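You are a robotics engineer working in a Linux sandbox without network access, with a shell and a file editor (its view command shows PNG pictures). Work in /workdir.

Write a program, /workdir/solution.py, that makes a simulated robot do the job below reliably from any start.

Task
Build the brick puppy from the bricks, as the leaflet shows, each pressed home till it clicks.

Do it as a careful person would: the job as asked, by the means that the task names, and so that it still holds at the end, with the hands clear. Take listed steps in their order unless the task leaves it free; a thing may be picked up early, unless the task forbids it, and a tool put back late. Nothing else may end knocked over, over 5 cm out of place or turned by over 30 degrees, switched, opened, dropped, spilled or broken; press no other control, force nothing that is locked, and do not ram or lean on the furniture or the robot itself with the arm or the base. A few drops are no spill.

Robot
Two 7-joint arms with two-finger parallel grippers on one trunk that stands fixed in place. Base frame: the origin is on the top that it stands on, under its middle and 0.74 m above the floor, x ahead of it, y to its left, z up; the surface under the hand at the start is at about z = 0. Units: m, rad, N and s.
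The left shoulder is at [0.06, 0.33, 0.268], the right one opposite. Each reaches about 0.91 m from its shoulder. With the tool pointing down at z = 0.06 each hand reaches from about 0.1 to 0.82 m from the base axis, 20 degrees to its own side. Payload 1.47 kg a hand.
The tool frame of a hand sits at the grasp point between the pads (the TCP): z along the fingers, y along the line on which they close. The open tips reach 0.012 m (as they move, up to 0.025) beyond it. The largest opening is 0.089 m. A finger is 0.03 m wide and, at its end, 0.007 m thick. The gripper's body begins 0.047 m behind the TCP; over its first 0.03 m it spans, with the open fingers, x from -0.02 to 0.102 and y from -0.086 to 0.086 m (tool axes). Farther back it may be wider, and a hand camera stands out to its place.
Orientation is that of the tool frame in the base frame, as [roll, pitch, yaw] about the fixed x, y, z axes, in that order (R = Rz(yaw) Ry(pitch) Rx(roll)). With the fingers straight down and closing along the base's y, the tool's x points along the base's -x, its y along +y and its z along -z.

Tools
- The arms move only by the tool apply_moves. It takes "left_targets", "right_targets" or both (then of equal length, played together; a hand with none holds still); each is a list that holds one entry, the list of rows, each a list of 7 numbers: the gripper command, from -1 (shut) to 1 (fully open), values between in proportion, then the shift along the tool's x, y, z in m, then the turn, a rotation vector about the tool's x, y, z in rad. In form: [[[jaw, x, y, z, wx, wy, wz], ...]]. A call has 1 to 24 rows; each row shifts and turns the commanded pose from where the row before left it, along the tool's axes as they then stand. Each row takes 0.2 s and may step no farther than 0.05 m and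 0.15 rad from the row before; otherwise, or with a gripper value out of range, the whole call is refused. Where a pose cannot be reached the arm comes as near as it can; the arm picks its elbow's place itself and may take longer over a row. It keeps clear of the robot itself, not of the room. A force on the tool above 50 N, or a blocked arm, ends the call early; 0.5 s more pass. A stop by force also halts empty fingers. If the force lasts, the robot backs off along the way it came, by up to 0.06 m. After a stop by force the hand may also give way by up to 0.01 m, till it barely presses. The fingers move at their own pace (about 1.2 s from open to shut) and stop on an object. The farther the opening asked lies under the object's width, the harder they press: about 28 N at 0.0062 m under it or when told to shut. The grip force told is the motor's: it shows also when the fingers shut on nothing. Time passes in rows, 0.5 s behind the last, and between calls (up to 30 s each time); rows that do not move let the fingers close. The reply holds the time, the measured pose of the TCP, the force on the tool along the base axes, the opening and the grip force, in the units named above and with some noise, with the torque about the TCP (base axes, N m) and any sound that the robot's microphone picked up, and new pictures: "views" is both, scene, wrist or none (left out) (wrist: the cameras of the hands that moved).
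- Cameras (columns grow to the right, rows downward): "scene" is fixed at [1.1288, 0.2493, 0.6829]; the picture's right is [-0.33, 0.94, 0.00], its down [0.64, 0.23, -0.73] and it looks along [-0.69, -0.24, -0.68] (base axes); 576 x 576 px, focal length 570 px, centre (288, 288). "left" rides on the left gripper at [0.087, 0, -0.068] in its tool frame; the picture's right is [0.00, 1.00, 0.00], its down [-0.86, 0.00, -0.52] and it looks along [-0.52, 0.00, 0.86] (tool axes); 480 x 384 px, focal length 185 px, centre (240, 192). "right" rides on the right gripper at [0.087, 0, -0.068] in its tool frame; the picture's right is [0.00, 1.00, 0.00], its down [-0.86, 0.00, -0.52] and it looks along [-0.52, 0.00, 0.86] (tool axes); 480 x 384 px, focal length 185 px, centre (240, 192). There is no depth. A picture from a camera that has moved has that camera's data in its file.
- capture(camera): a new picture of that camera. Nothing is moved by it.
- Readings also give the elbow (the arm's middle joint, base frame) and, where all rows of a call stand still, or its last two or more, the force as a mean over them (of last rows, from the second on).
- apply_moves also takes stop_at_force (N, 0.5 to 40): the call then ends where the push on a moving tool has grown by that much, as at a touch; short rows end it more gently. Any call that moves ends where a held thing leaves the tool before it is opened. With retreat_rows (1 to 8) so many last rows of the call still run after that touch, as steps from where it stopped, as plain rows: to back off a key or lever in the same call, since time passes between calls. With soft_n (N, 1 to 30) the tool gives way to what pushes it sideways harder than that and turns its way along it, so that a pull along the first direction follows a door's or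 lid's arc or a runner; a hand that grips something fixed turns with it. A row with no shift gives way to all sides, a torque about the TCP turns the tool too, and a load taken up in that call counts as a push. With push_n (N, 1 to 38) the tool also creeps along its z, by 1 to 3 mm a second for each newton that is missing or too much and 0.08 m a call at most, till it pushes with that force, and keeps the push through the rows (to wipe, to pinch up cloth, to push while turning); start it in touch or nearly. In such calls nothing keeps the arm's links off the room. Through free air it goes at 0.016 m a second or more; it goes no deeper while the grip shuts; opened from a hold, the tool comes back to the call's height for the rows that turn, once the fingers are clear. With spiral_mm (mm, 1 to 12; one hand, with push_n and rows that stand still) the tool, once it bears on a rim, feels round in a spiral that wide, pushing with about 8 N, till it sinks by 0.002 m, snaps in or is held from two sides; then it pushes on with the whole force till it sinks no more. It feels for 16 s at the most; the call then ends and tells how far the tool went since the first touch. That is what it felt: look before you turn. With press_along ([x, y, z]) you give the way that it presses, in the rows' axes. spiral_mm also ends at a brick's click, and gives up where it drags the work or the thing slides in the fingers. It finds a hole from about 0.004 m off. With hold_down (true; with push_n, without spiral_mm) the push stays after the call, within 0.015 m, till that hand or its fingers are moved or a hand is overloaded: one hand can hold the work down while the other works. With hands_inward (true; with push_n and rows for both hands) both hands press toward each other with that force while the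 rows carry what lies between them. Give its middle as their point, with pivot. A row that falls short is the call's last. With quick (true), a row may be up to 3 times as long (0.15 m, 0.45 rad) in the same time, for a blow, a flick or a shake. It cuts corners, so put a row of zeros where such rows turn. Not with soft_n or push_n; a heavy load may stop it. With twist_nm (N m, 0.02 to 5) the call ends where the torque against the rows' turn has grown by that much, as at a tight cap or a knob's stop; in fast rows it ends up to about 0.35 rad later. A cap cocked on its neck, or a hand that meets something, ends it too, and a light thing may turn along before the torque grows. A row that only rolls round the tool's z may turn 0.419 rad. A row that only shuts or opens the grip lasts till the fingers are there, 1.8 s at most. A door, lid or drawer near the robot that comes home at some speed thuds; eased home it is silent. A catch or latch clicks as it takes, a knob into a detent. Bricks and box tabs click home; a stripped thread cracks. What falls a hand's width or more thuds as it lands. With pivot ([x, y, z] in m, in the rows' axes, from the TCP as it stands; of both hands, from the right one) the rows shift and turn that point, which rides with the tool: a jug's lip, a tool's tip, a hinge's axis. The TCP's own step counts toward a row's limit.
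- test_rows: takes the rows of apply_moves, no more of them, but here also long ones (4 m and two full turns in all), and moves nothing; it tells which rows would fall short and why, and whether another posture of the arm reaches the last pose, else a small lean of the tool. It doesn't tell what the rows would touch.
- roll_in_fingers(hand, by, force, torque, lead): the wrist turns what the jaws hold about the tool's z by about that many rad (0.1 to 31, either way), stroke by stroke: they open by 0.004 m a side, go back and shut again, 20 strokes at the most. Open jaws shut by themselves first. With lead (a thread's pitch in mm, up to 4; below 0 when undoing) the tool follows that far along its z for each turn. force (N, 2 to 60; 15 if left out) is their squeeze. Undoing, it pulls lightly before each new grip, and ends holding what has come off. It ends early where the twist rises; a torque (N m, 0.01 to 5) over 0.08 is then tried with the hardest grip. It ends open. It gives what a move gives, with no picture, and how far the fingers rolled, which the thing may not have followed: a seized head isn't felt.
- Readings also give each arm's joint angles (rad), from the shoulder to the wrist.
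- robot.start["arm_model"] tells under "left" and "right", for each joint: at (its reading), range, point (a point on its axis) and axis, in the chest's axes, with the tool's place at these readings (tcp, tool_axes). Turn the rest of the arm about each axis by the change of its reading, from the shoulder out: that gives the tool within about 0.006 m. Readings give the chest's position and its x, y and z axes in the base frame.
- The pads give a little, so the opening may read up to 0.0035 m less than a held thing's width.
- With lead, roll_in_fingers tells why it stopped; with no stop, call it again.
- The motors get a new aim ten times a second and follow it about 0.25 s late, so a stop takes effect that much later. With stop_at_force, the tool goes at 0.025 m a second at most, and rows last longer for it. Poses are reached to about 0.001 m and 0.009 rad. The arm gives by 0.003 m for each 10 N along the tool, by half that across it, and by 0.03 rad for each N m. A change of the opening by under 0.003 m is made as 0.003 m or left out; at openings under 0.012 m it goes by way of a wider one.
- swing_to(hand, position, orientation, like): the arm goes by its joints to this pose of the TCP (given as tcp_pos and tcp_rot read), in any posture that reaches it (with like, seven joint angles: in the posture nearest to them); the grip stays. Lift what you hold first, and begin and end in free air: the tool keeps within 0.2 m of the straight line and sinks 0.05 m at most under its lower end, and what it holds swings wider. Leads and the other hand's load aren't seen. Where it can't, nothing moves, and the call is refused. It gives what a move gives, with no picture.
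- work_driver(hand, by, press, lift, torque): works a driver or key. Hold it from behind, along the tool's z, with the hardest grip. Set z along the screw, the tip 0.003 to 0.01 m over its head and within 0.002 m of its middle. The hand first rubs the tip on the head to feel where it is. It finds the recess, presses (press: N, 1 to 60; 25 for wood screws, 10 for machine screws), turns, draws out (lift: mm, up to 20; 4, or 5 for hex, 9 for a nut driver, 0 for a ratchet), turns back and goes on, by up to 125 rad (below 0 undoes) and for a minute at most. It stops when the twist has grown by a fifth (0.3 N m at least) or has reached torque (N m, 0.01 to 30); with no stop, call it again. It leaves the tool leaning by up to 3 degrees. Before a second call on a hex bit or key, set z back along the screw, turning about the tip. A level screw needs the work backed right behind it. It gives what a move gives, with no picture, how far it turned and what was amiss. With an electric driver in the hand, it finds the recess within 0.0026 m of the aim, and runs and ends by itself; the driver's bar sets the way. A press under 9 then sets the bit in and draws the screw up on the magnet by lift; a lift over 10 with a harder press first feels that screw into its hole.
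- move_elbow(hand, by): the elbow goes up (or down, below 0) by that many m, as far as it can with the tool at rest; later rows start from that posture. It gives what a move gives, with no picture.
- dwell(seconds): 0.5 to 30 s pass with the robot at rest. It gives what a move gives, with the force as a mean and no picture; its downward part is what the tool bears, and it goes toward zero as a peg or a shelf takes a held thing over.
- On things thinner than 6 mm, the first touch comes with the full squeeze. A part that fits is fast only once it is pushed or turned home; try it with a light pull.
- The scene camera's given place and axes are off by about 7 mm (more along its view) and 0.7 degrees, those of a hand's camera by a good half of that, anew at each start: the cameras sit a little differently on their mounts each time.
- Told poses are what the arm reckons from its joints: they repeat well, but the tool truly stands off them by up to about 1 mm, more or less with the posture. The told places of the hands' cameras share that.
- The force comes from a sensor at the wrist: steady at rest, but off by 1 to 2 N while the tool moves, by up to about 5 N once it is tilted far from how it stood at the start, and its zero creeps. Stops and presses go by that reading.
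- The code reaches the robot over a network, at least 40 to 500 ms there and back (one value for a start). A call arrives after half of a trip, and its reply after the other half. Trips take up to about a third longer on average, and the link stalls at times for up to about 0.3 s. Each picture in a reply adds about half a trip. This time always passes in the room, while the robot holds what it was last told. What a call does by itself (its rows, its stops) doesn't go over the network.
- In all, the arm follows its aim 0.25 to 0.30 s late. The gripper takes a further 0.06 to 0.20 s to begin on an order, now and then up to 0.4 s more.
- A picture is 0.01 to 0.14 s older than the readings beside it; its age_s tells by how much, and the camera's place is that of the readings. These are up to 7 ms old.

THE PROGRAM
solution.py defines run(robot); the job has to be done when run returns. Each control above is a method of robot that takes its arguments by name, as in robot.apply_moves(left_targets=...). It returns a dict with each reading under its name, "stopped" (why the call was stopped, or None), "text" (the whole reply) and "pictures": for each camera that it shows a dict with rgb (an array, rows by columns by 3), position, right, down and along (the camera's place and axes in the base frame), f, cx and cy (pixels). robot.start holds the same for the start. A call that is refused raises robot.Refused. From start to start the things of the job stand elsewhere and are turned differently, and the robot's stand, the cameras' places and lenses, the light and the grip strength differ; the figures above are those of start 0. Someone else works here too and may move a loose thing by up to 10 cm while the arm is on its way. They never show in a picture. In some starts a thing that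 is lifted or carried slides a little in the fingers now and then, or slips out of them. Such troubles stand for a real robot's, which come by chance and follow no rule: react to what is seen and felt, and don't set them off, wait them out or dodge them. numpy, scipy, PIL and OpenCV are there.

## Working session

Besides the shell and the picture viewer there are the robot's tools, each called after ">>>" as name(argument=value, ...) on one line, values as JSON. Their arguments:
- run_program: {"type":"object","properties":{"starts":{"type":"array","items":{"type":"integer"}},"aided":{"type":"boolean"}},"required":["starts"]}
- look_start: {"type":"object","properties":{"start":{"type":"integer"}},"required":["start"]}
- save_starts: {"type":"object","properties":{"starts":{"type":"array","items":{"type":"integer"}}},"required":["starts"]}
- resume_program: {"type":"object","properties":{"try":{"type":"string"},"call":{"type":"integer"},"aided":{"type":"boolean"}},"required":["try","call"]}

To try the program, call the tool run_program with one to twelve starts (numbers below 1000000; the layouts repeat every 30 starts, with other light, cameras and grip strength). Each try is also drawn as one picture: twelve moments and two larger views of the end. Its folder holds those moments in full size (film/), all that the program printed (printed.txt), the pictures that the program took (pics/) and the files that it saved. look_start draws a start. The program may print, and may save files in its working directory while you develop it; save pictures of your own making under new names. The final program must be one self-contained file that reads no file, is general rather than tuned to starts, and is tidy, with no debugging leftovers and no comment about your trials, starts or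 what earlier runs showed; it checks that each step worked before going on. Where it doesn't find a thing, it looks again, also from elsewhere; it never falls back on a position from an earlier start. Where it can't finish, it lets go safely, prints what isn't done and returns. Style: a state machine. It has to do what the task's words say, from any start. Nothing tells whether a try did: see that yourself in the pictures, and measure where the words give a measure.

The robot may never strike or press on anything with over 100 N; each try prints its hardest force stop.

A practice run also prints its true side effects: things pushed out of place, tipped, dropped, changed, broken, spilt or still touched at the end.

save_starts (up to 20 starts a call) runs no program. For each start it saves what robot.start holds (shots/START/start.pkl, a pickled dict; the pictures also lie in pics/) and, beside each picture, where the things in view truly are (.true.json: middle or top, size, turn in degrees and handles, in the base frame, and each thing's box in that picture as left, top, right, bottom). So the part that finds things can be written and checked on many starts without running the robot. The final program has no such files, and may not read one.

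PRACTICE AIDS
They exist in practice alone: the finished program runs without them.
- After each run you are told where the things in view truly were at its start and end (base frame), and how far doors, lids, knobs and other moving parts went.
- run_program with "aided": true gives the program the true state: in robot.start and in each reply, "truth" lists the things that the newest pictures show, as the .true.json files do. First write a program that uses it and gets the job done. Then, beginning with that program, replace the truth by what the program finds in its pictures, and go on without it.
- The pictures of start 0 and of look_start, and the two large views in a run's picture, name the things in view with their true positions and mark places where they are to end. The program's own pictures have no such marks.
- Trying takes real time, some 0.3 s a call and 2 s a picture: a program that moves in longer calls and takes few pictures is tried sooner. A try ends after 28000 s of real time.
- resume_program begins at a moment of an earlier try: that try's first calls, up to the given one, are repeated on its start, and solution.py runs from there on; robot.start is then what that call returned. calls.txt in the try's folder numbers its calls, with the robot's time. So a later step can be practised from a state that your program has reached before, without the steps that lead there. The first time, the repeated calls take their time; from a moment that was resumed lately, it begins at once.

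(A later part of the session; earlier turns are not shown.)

View /workdir/v/leaf.png

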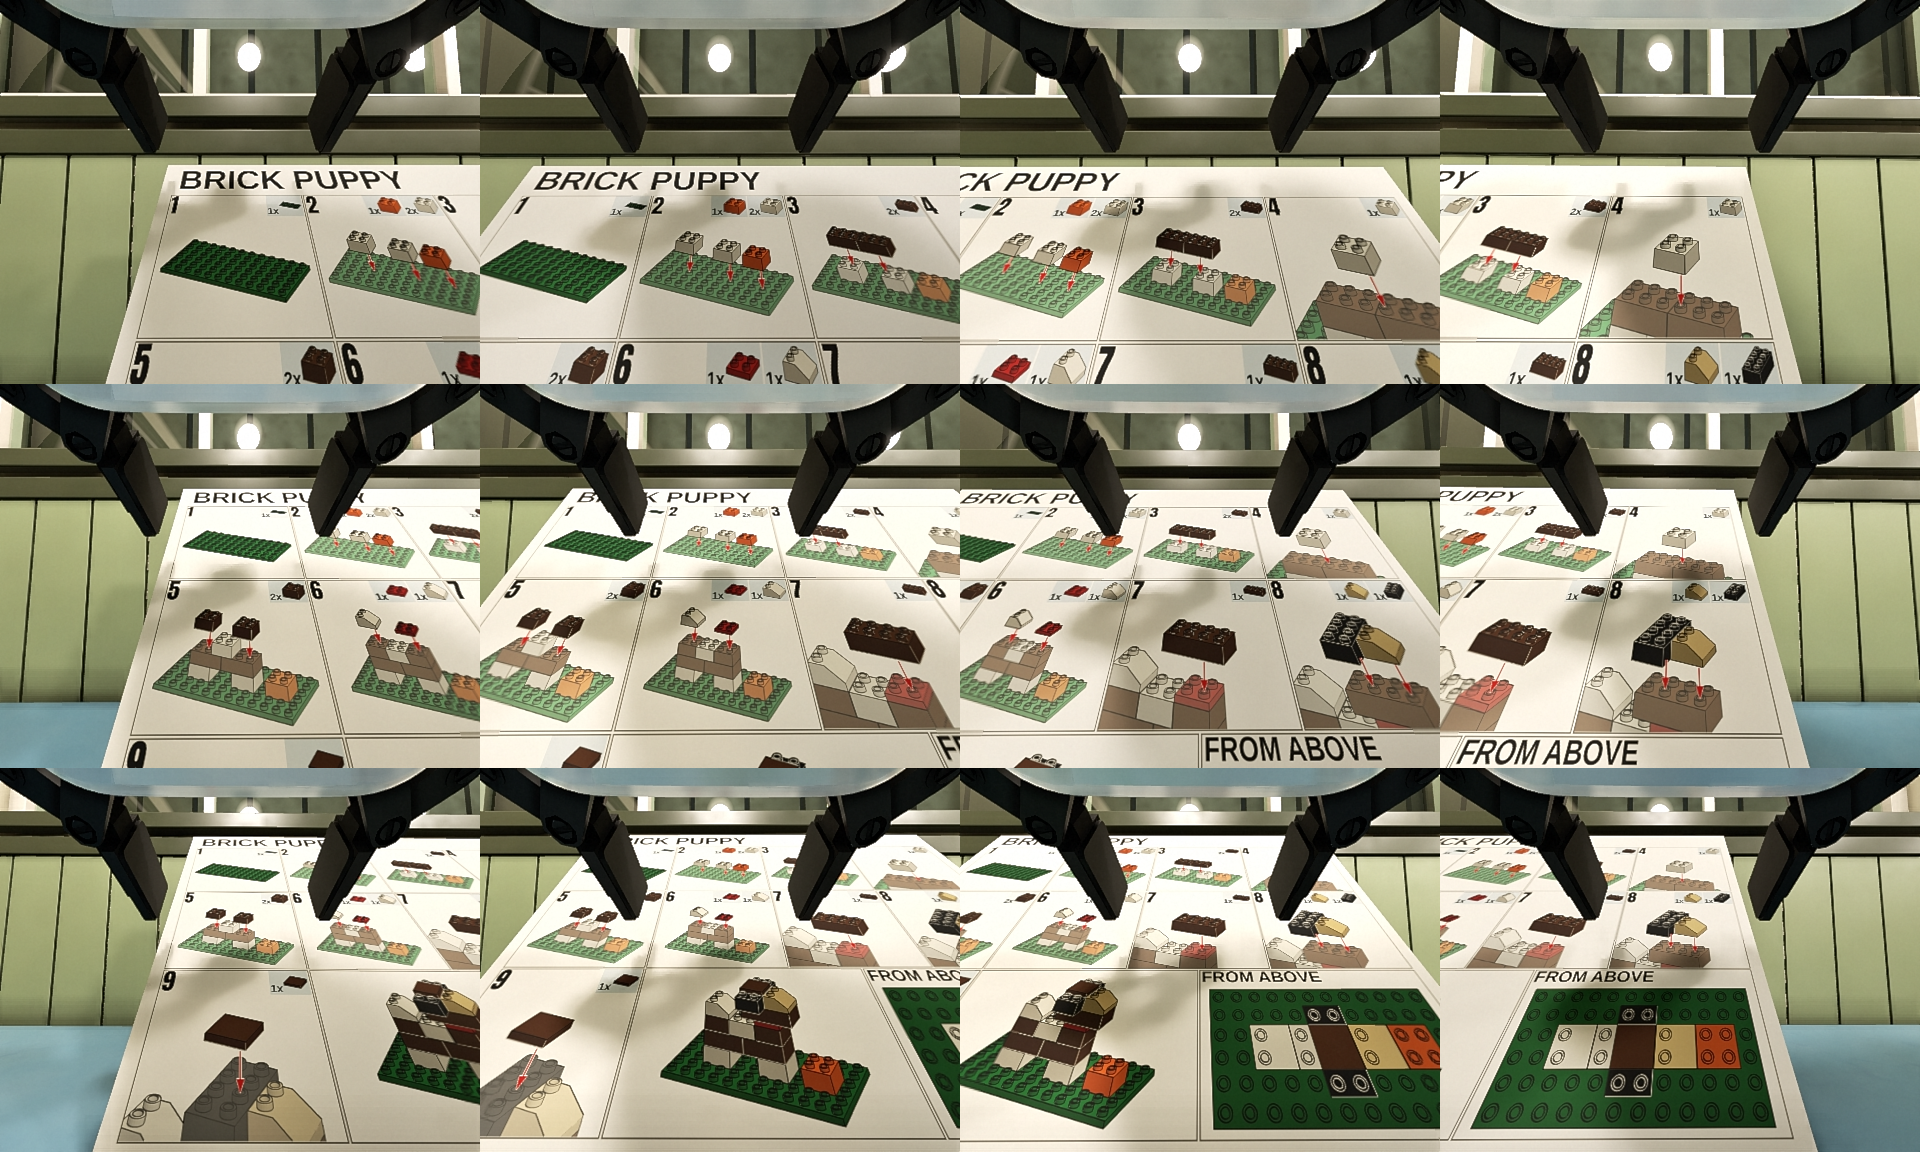

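```bash
cd /workdir; cat > dev/rect.py <<'E'
import numpy as np, cv2, json, glob
fs=sorted(glob.glob('runs/003_start8/pics/*right.png'))[-12:]
a=np.radians(63)
up=np.array([np.cos(a),0,np.sin(a)]); n=np.array([-np.sin(a),0,np.cos(a)])
o=np.array([0.557,-0.05,0.0])
out=[]
k=0
for v in (0.215,0.13,0.05):
    for u in (0.15,0.05,-0.05,-0.15):
        f=fs[k];k+=1
        c=json.load(open(f.replace('.png','.json'))); im=cv2.imread(f)
        U,V=np.meshgrid(np.linspace(0.065,-0.065,910),np.linspace(0.06,-0.045,735))
        P=o+up*(v+V)[...,None]+np.array([0,1,0])*(u+U)[...,None]-np.array(c['position'])
        z=P@c['along']; x=P@c['right']/z*c['f']+c['cx']-.5; y=P@c['down']/z*c['f']+c['cy']-.5
        out.append(cv2.remap(im,x.astype('f4'),y.astype('f4'),cv2.INTER_LANCZOS4))
cv2.imwrite('v/la.png',np.vstack([np.hstack(out[1:3]),np.hstack(out[3:5])]))
cv2.imwrite('v/lb.png',np.vstack([np.hstack(out[5:7]),np.hstack(out[7:9])]))
cv2.imwrite('v/lc.png',np.vstack([np.hstack(out[9:11]),np.hstack([out[11],out[0]])]))
E
python3 dev/rect.py
```

```text
(no output)
```

View /workdir/v/la.png

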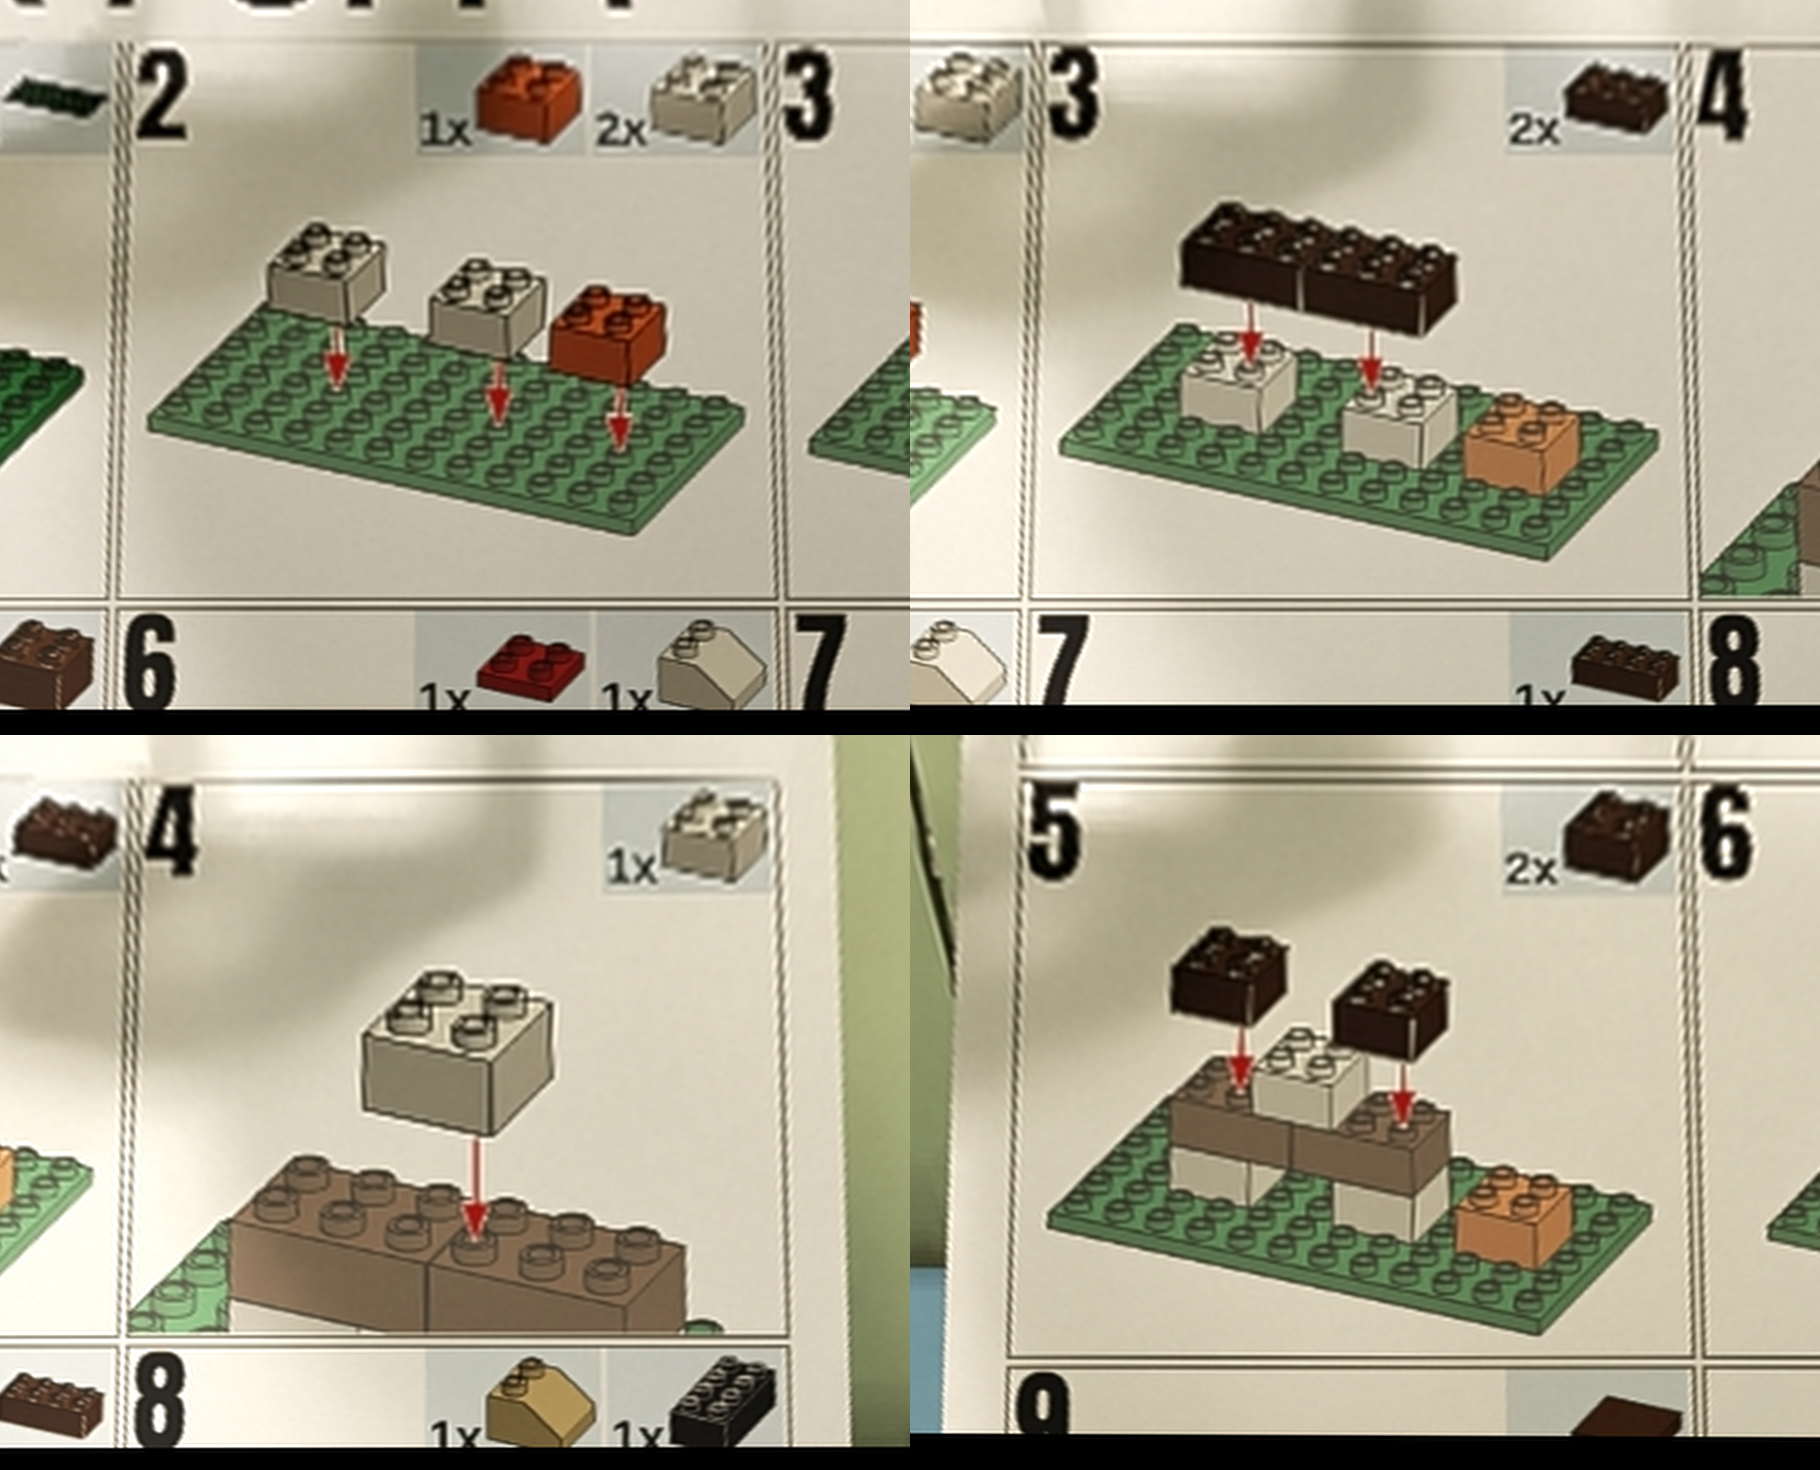

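View /workdir/v/lb.png

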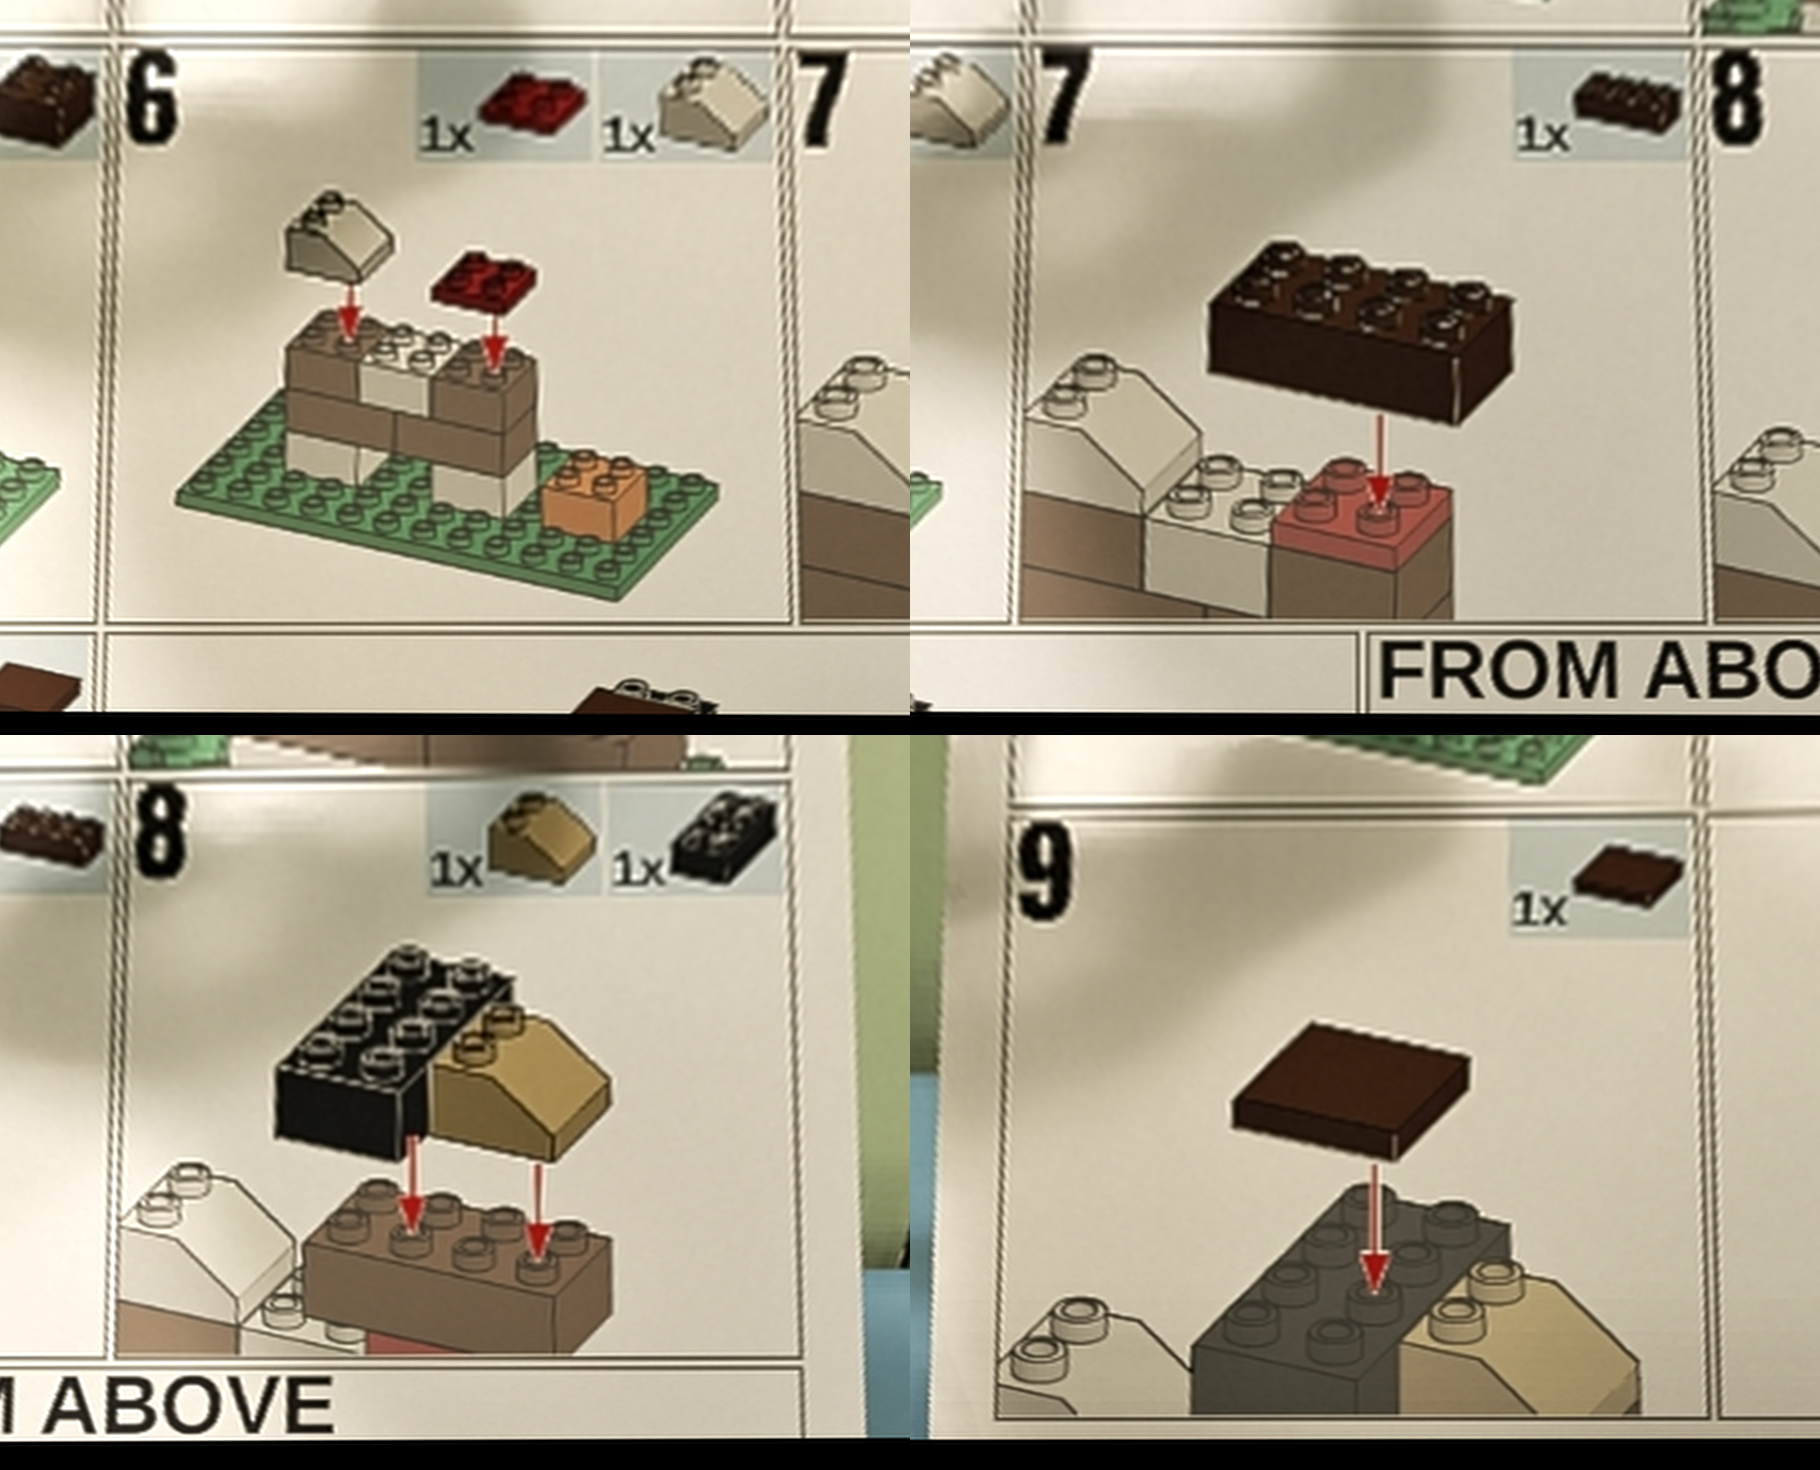

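View /workdir/v/lc.png

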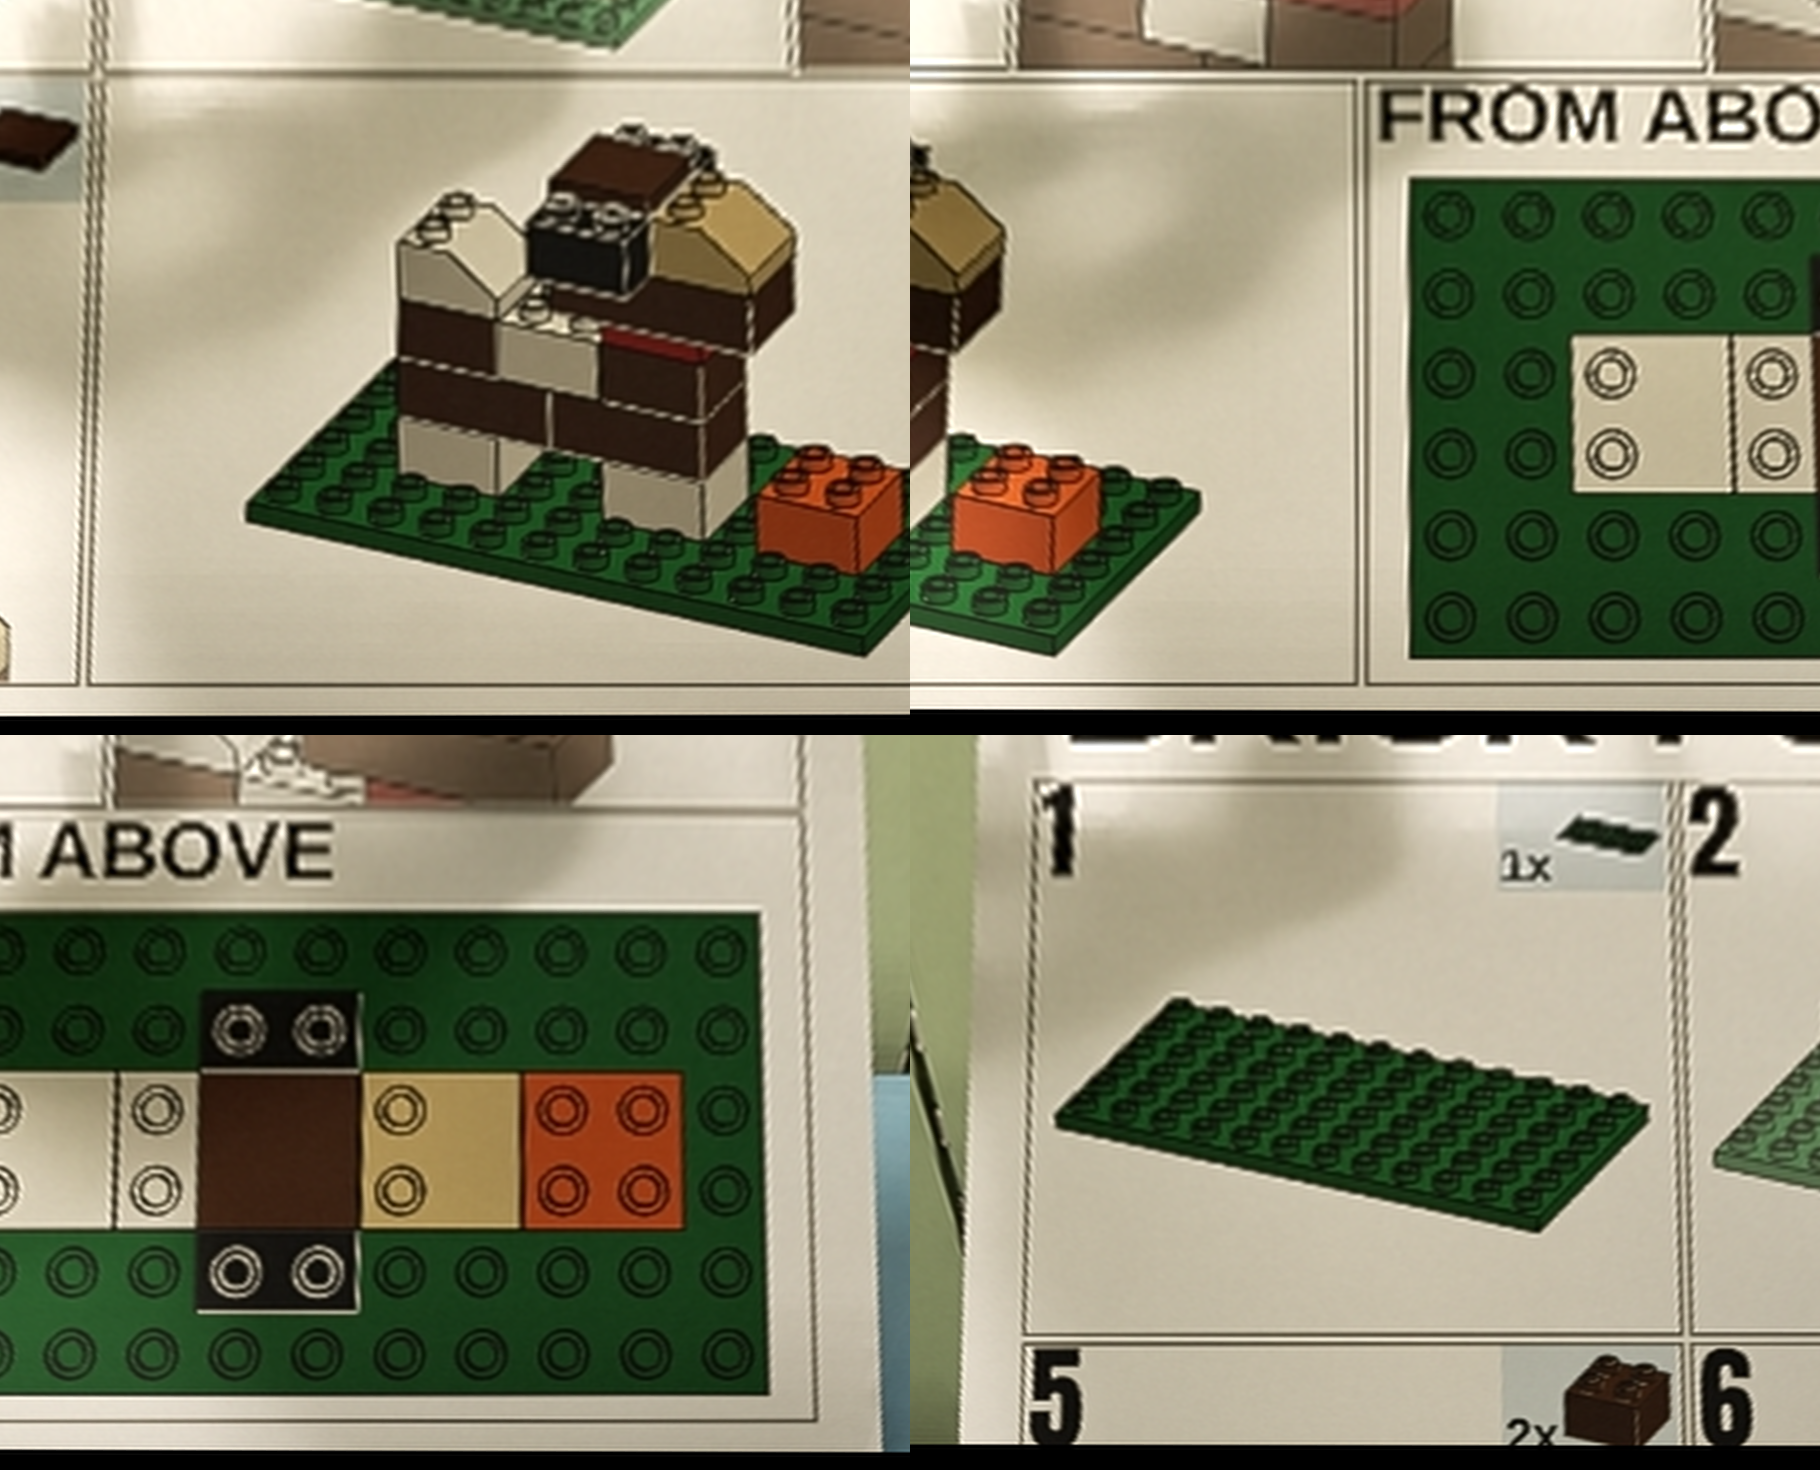

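```bash
cd /workdir; cat > dev/lib0.py <<'E'
import numpy as np, pickle, time
from scipy.spatial.transform import Rotation as Rot
np.set_printoptions(precision=4,suppress=True,linewidth=160)
def down(yaw):
    "tool pointing down, camera looking toward the heading yaw"
    return Rot.from_euler('z',yaw).as_matrix()@np.diag([-1.,1,-1])
def jaw(w): return float(np.clip(w/0.0888*2-1,-1,1))
class Arm:
    def __init__(s, robot, hand):
        s.r=robot; s.h=hand; s.upd(robot.start); s.jaw=1.0 if s.w>0.085 else (-1 if s.rep[hand+'_grip_force']>5 else jaw(s.w))
    def upd(s, rep):
        s.p=np.array(rep[s.h+'_tcp_pos']); s.R=Rot.from_euler('xyz',rep[s.h+'_tcp_rot']).as_matrix(); s.rep=rep
        s.w=rep[s.h+'_grip_width']; s.F=np.array(rep[s.h+'_ft_force'])
    def log(s,tag=''):
        rep=s.rep
        extra=[l for l in rep['text'].split('\n') if not l.startswith(('time','left','right','chest'))]
        print(tag,'t',rep['time'],s.h,s.p,'rpy',np.degrees(Rot.from_matrix(s.R@np.diag([-1.,1,-1])).as_euler('xyz')).round(2),'F',s.F,'T',rep[s.h+'_ft_torque'],'w',s.w,rep[s.h+'_grip_force'],rep['stopped'],extra)
    def rows(s,rows,views='none',tag='',**kw):
        rows=[[float(v) for v in r] for r in rows]
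        while rows:
            rep=s.r.apply_moves(**{s.h+'_targets':[rows[:24]]},views=views if len(rows)<=24 else 'none',**kw); rows=rows[24:]
        s.upd(rep); s.log(tag); return rep
    def go(s,p,R=None,step=0.04,tail=0,**kw):
        p=np.array(p,float); R=s.R if R is None else R
        rv=Rot.from_matrix(s.R.T@R).as_rotvec()
        n=int(max(1,np.ceil(np.linalg.norm(p-s.p)/step),np.ceil(np.linalg.norm(rv)/0.13)))
        rows=[]; Rc=s.R.copy()
        for i in range(n):
            rows.append([s.jaw,*(Rc.T@((p-s.p)/n)),*(rv/n)]); Rc=Rc@Rot.from_rotvec(rv/n).as_matrix()
        rows+=[[s.jaw,0,0,0,0,0,0]]*tail
        return s.rows(rows,tag='go '+str(p),**kw)
    def still(s,n=1,**kw): return s.rows([[s.jaw,0,0,0,0,0,0]]*n,tag='still',**kw)
    def grip(s,j,**kw): s.jaw=j; return s.still(2,**kw)
    def pic(s): return s.r.capture(camera=s.h)
E
cat dev/lib0.py - > solution.py <<'E'
def run(robot):
    L=Arm(robot,'left'); R=Arm(robot,'right')
    L.go([0.3,0.45,0.3],down(0))
    R.go([0.35,-0.28,0.08],down(0)); R.still(); R.still(); R.still(3)
    R.rows([[1,0.0005,0,0,0,0,0]]); R.rows([[1,0.0005,0,0,0,0,0]]); R.rows([[1,0,0.0003,0,0,0,0]]);R.rows([[1,0,-0.0003,0,0,0,0]])
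    print(robot.test_rows(right_targets=[[[1,-0.3,0,0,0,0,0],[1,-0.3,0,0,0,0,0]]]))
    for w in (0.0888,0.06,0.045,0.032,0.0):
        R.grip(jaw(w))
        R.go([0.35,-0.28,0.03],down(0))
        R.go([0.35,-0.28,0.005],down(0),step=0.002,stop_at_force=4)
        R.still(3)
        R.go([0.35,-0.28,0.04],down(0))
    R.grip(jaw(0.06))
    # orange
    R.go([0.433,-0.158,0.10],down(np.radians(1)),tail=1,views='wrist')
    R.go([0.433,-0.158,0.06],down(np.radians(1)),tail=1,views='wrist')
    R.go([0.433,-0.158,0.031],down(np.radians(1)),tail=1,views='wrist')
    R.grip(-1,views='wrist'); R.still(3)
    R.go([0.433,-0.158,0.07],down(np.radians(1)),tail=1,views='wrist')
    a=np.radians(-9); t=np.array([0.42,-0.023])+0.064*np.array([np.cos(a),np.sin(a)])
    R.go([*t,0.07],down(a),tail=1,views='wrist')
    R.go([*t,0.047],down(a),tail=1)
    R.go([*t,0.047],down(a),tail=1,views='wrist')
    R.go([*t,0.035],down(a),step=0.001,stop_at_force=3); R.still(3,views='wrist')
    for f in (5,10,15,20,25,30):
        rep=R.still(5,push_n=f)
    print(rep['text'])
    R.still(3,views='wrist')
    R.grip(jaw(0.05))
    R.go([*t,0.08],down(a),views='both')
    print(R.rep['truth'])
E
```

```text
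(no output)
```

>>> run_program(starts=[8], aided=true)

```text
start 8: the program ran to its end; ended at 95 s after 56 calls; force stops 0; side effects: none; picture: runs/004_start8/film.png
truly, at the start (base frame, m): green base plate middle [0.42, -0.023, 0.005], turned -9.0 degrees; white two-by-two brick middle [0.294, 0.154, 0.012], turned 102.0 degrees; white two-by-two brick middle [0.174, -0.35, 0.012], turned 179.0 degrees; orange two-by-two brick middle [0.433, -0.158, 0.012], turned 1.0 degrees; brown two-by-three brick middle [0.322, -0.177, 0.012], turned -73.0 degrees; brown two-by-three brick middle [0.269, -0.317, 0.012], turned -102.0 degrees; white two-by-two brick middle [0.519, 0.202, 0.012], turned -49.0 degrees; brown two-by-two brick middle [0.243, -0.165, 0.012], turned 131.0 degrees; brown two-by-two brick middle [0.104, 0.087, 0.012], turned -91.0 degrees; white two-by-two sloped brick middle [0.45, -0.285, 0.012], turned 70.0 degrees; red two-by-two building plate middle [0.191, 0.009, 0.005], turned 41.0 degrees; brown two-by-four brick middle [0.392, 0.11, 0.012], turned -115.0 degrees; black two-by-four brick middle [0.264, 0.044, 0.012], turned 27.0 degrees; beige two-by-two sloped brick middle [0.371, 0.197, 0.012], turned 165.0 degrees; brown two-by-two building tile middle [0.312, 0.215, 0.003], turned 14.0 degrees; leaflet middle [0.654, -0.05, 0.133], turned -90.0 degrees
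truly, at the end (base frame, m): green base plate middle [0.424, -0.02, 0.005], turned -9.0 degrees; white two-by-two brick middle [0.294, 0.154, 0.012], turned 102.0 degrees; white two-by-two brick middle [0.174, -0.35, 0.012], turned 179.0 degrees; orange two-by-two brick middle [0.487, -0.03, 0.018], turned -9.0 degrees; brown two-by-three brick middle [0.322, -0.177, 0.012], turned -73.0 degrees; brown two-by-three brick middle [0.269, -0.317, 0.012], turned -102.0 degrees; white two-by-two brick middle [0.519, 0.202, 0.012], turned -49.0 degrees; brown two-by-two brick middle [0.243, -0.165, 0.012], turned 131.0 degrees; brown two-by-two brick middle [0.104, 0.087, 0.012], turned -91.0 degrees; white two-by-two sloped brick middle [0.45, -0.285, 0.012], turned 70.0 degrees; red two-by-two building plate middle [0.191, 0.009, 0.005], turned 41.0 degrees; brown two-by-four brick middle [0.392, 0.11, 0.012], turned -115.0 degrees; black two-by-four brick middle [0.264, 0.044, 0.012], turned 27.0 degrees; beige two-by-two sloped brick middle [0.371, 0.197, 0.012], turned 165.0 degrees; brown two-by-two building tile middle [0.312, 0.215, 0.003], turned 14.0 degrees; leaflet middle [0.654, -0.05, 0.133], turned -90.0 degrees
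.04, 0.1, -0.01] w 0.0505 0.1 None []
[{'name': 'green base plate', 'centre': [0.424, -0.02, 0.005], 'size': [0.192, 0.096, 0.011], 'yaw': -9.0, 'tilt': 0, 'foot_top_z': [0.0, 0.011]}, {'name': 'white two-by-two brick', 'centre': [0.294, 0.154, 0.012], 'size': [0.032, 0.032, 0.023], 'yaw': 102.0, 'tilt': 0, 'foot_top_z': [0.0, 0.023]}, {'name': 'white two-by-two brick', 'centre': [0.174, -0.35, 0.012], 'size': [0.032, 0.032, 0.023], 'yaw': 179.0, 'tilt': 0, 'foot_top_z': [0.0, 0.023]}, {'name': 'orange two-by-two brick', 'centre': [0.487, -0.03, 0.018], 'size': [0.032, 0.032, 0.023], 'yaw': -9.0, 'tilt': 0, 'foot_top_z': [0.006, 0.03]}, {'name': 'brown two-by-three brick', 'centre': [0.322, -0.177, 0.012], 'size': [0.048, 0.032, 0.023], 'yaw': -73.0, 'tilt': 0, 'foot_top_z': [0.0, 0.023]}, {'name': 'brown two-by-three brick', 'centre': [0.269, -0.317, 0.012], 'size': [0.048, 0.032, 0.023], 'yaw': -102.0, 'tilt': 0, 'foot_top_z': [0.0, 0.023]}, {'name': 'white two-by-two brick', 'centre': [0.519, 0.202, 0.012], 'size': [0.032, 0.032, 0.023], 'yaw': -49.0, 'tilt': 0, 'foot_top_z': [0.0, 0.023]}, {'name': 'brown two-by-two brick', 'centre': [0.243, -0.165, 0.012], 'size': [0.032, 0.032, 0.023], 'yaw': 131.0, 'tilt': 0, 'foot_top_z': [0.0, 0.023]}, {'name': 'brown two-by-two brick', 'centre': [0.104, 0.087, 0.012], 'size': [0.032, 0.032, 0.023], 'yaw': -91.0, 'tilt': 0, 'foot_top_z': [0.0, 0.023]}, {'name': 'white two-by-two sloped brick', 'centre': [0.45, -0.285, 0.012], 'size': [0.032, 0.032, 0.023], 'yaw': 70.0, 'tilt': 0, 'foot_top_z': [0.0, 0.023]}, {'name': 'red two-by-two building plate', 'centre': [0.191, 0.009, 0.005], 'size': [0.032, 0.032, 0.011], 'yaw': 41.0, 'tilt': 0, 'foot_top_z': [0.0, 0.011]}, {'name': 'brown two-by-four brick', 'centre': [0.392, 0.11, 0.012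], 'size': [0.064, 0.032, 0.023], 'yaw': -115.0, 'tilt': 0, 'foot_top_z': [0.0, 0.023]}, {'name': 'black two-by-four brick', 'centre': [0.264, 0.044, 0.012], 'size': [0.064, 0.032, 0.023], 'yaw': 27.0, 'tilt': 0, 'foot_top_z': [0.0, 0.023]}, {'name': 'beige two-by-two sloped brick', 'centre': [0.371, 0.197, 0.012], 'size': [0.032, 0.032, 0.023], 'yaw': 165.0, 'tilt': 0, 'foot_top_z': [0.0, 0.023]}, {'name': 'brown two-by-two building tile', 'centre': [0.312, 0.215, 0.003], 'size': [0.032, 0.032, 0.006], 'yaw': 14.0, 'tilt': 0, 'foot_top_z': [0.0, 0.006]}, {'name': 'leaflet', 'centre': [0.654, -0.05, 0.133], 'size': [0.42, 0.193, 0.265], 'yaw': -90.0, 'tilt': 0, 'foot_top_z': [0.0, 0.265]}]
```

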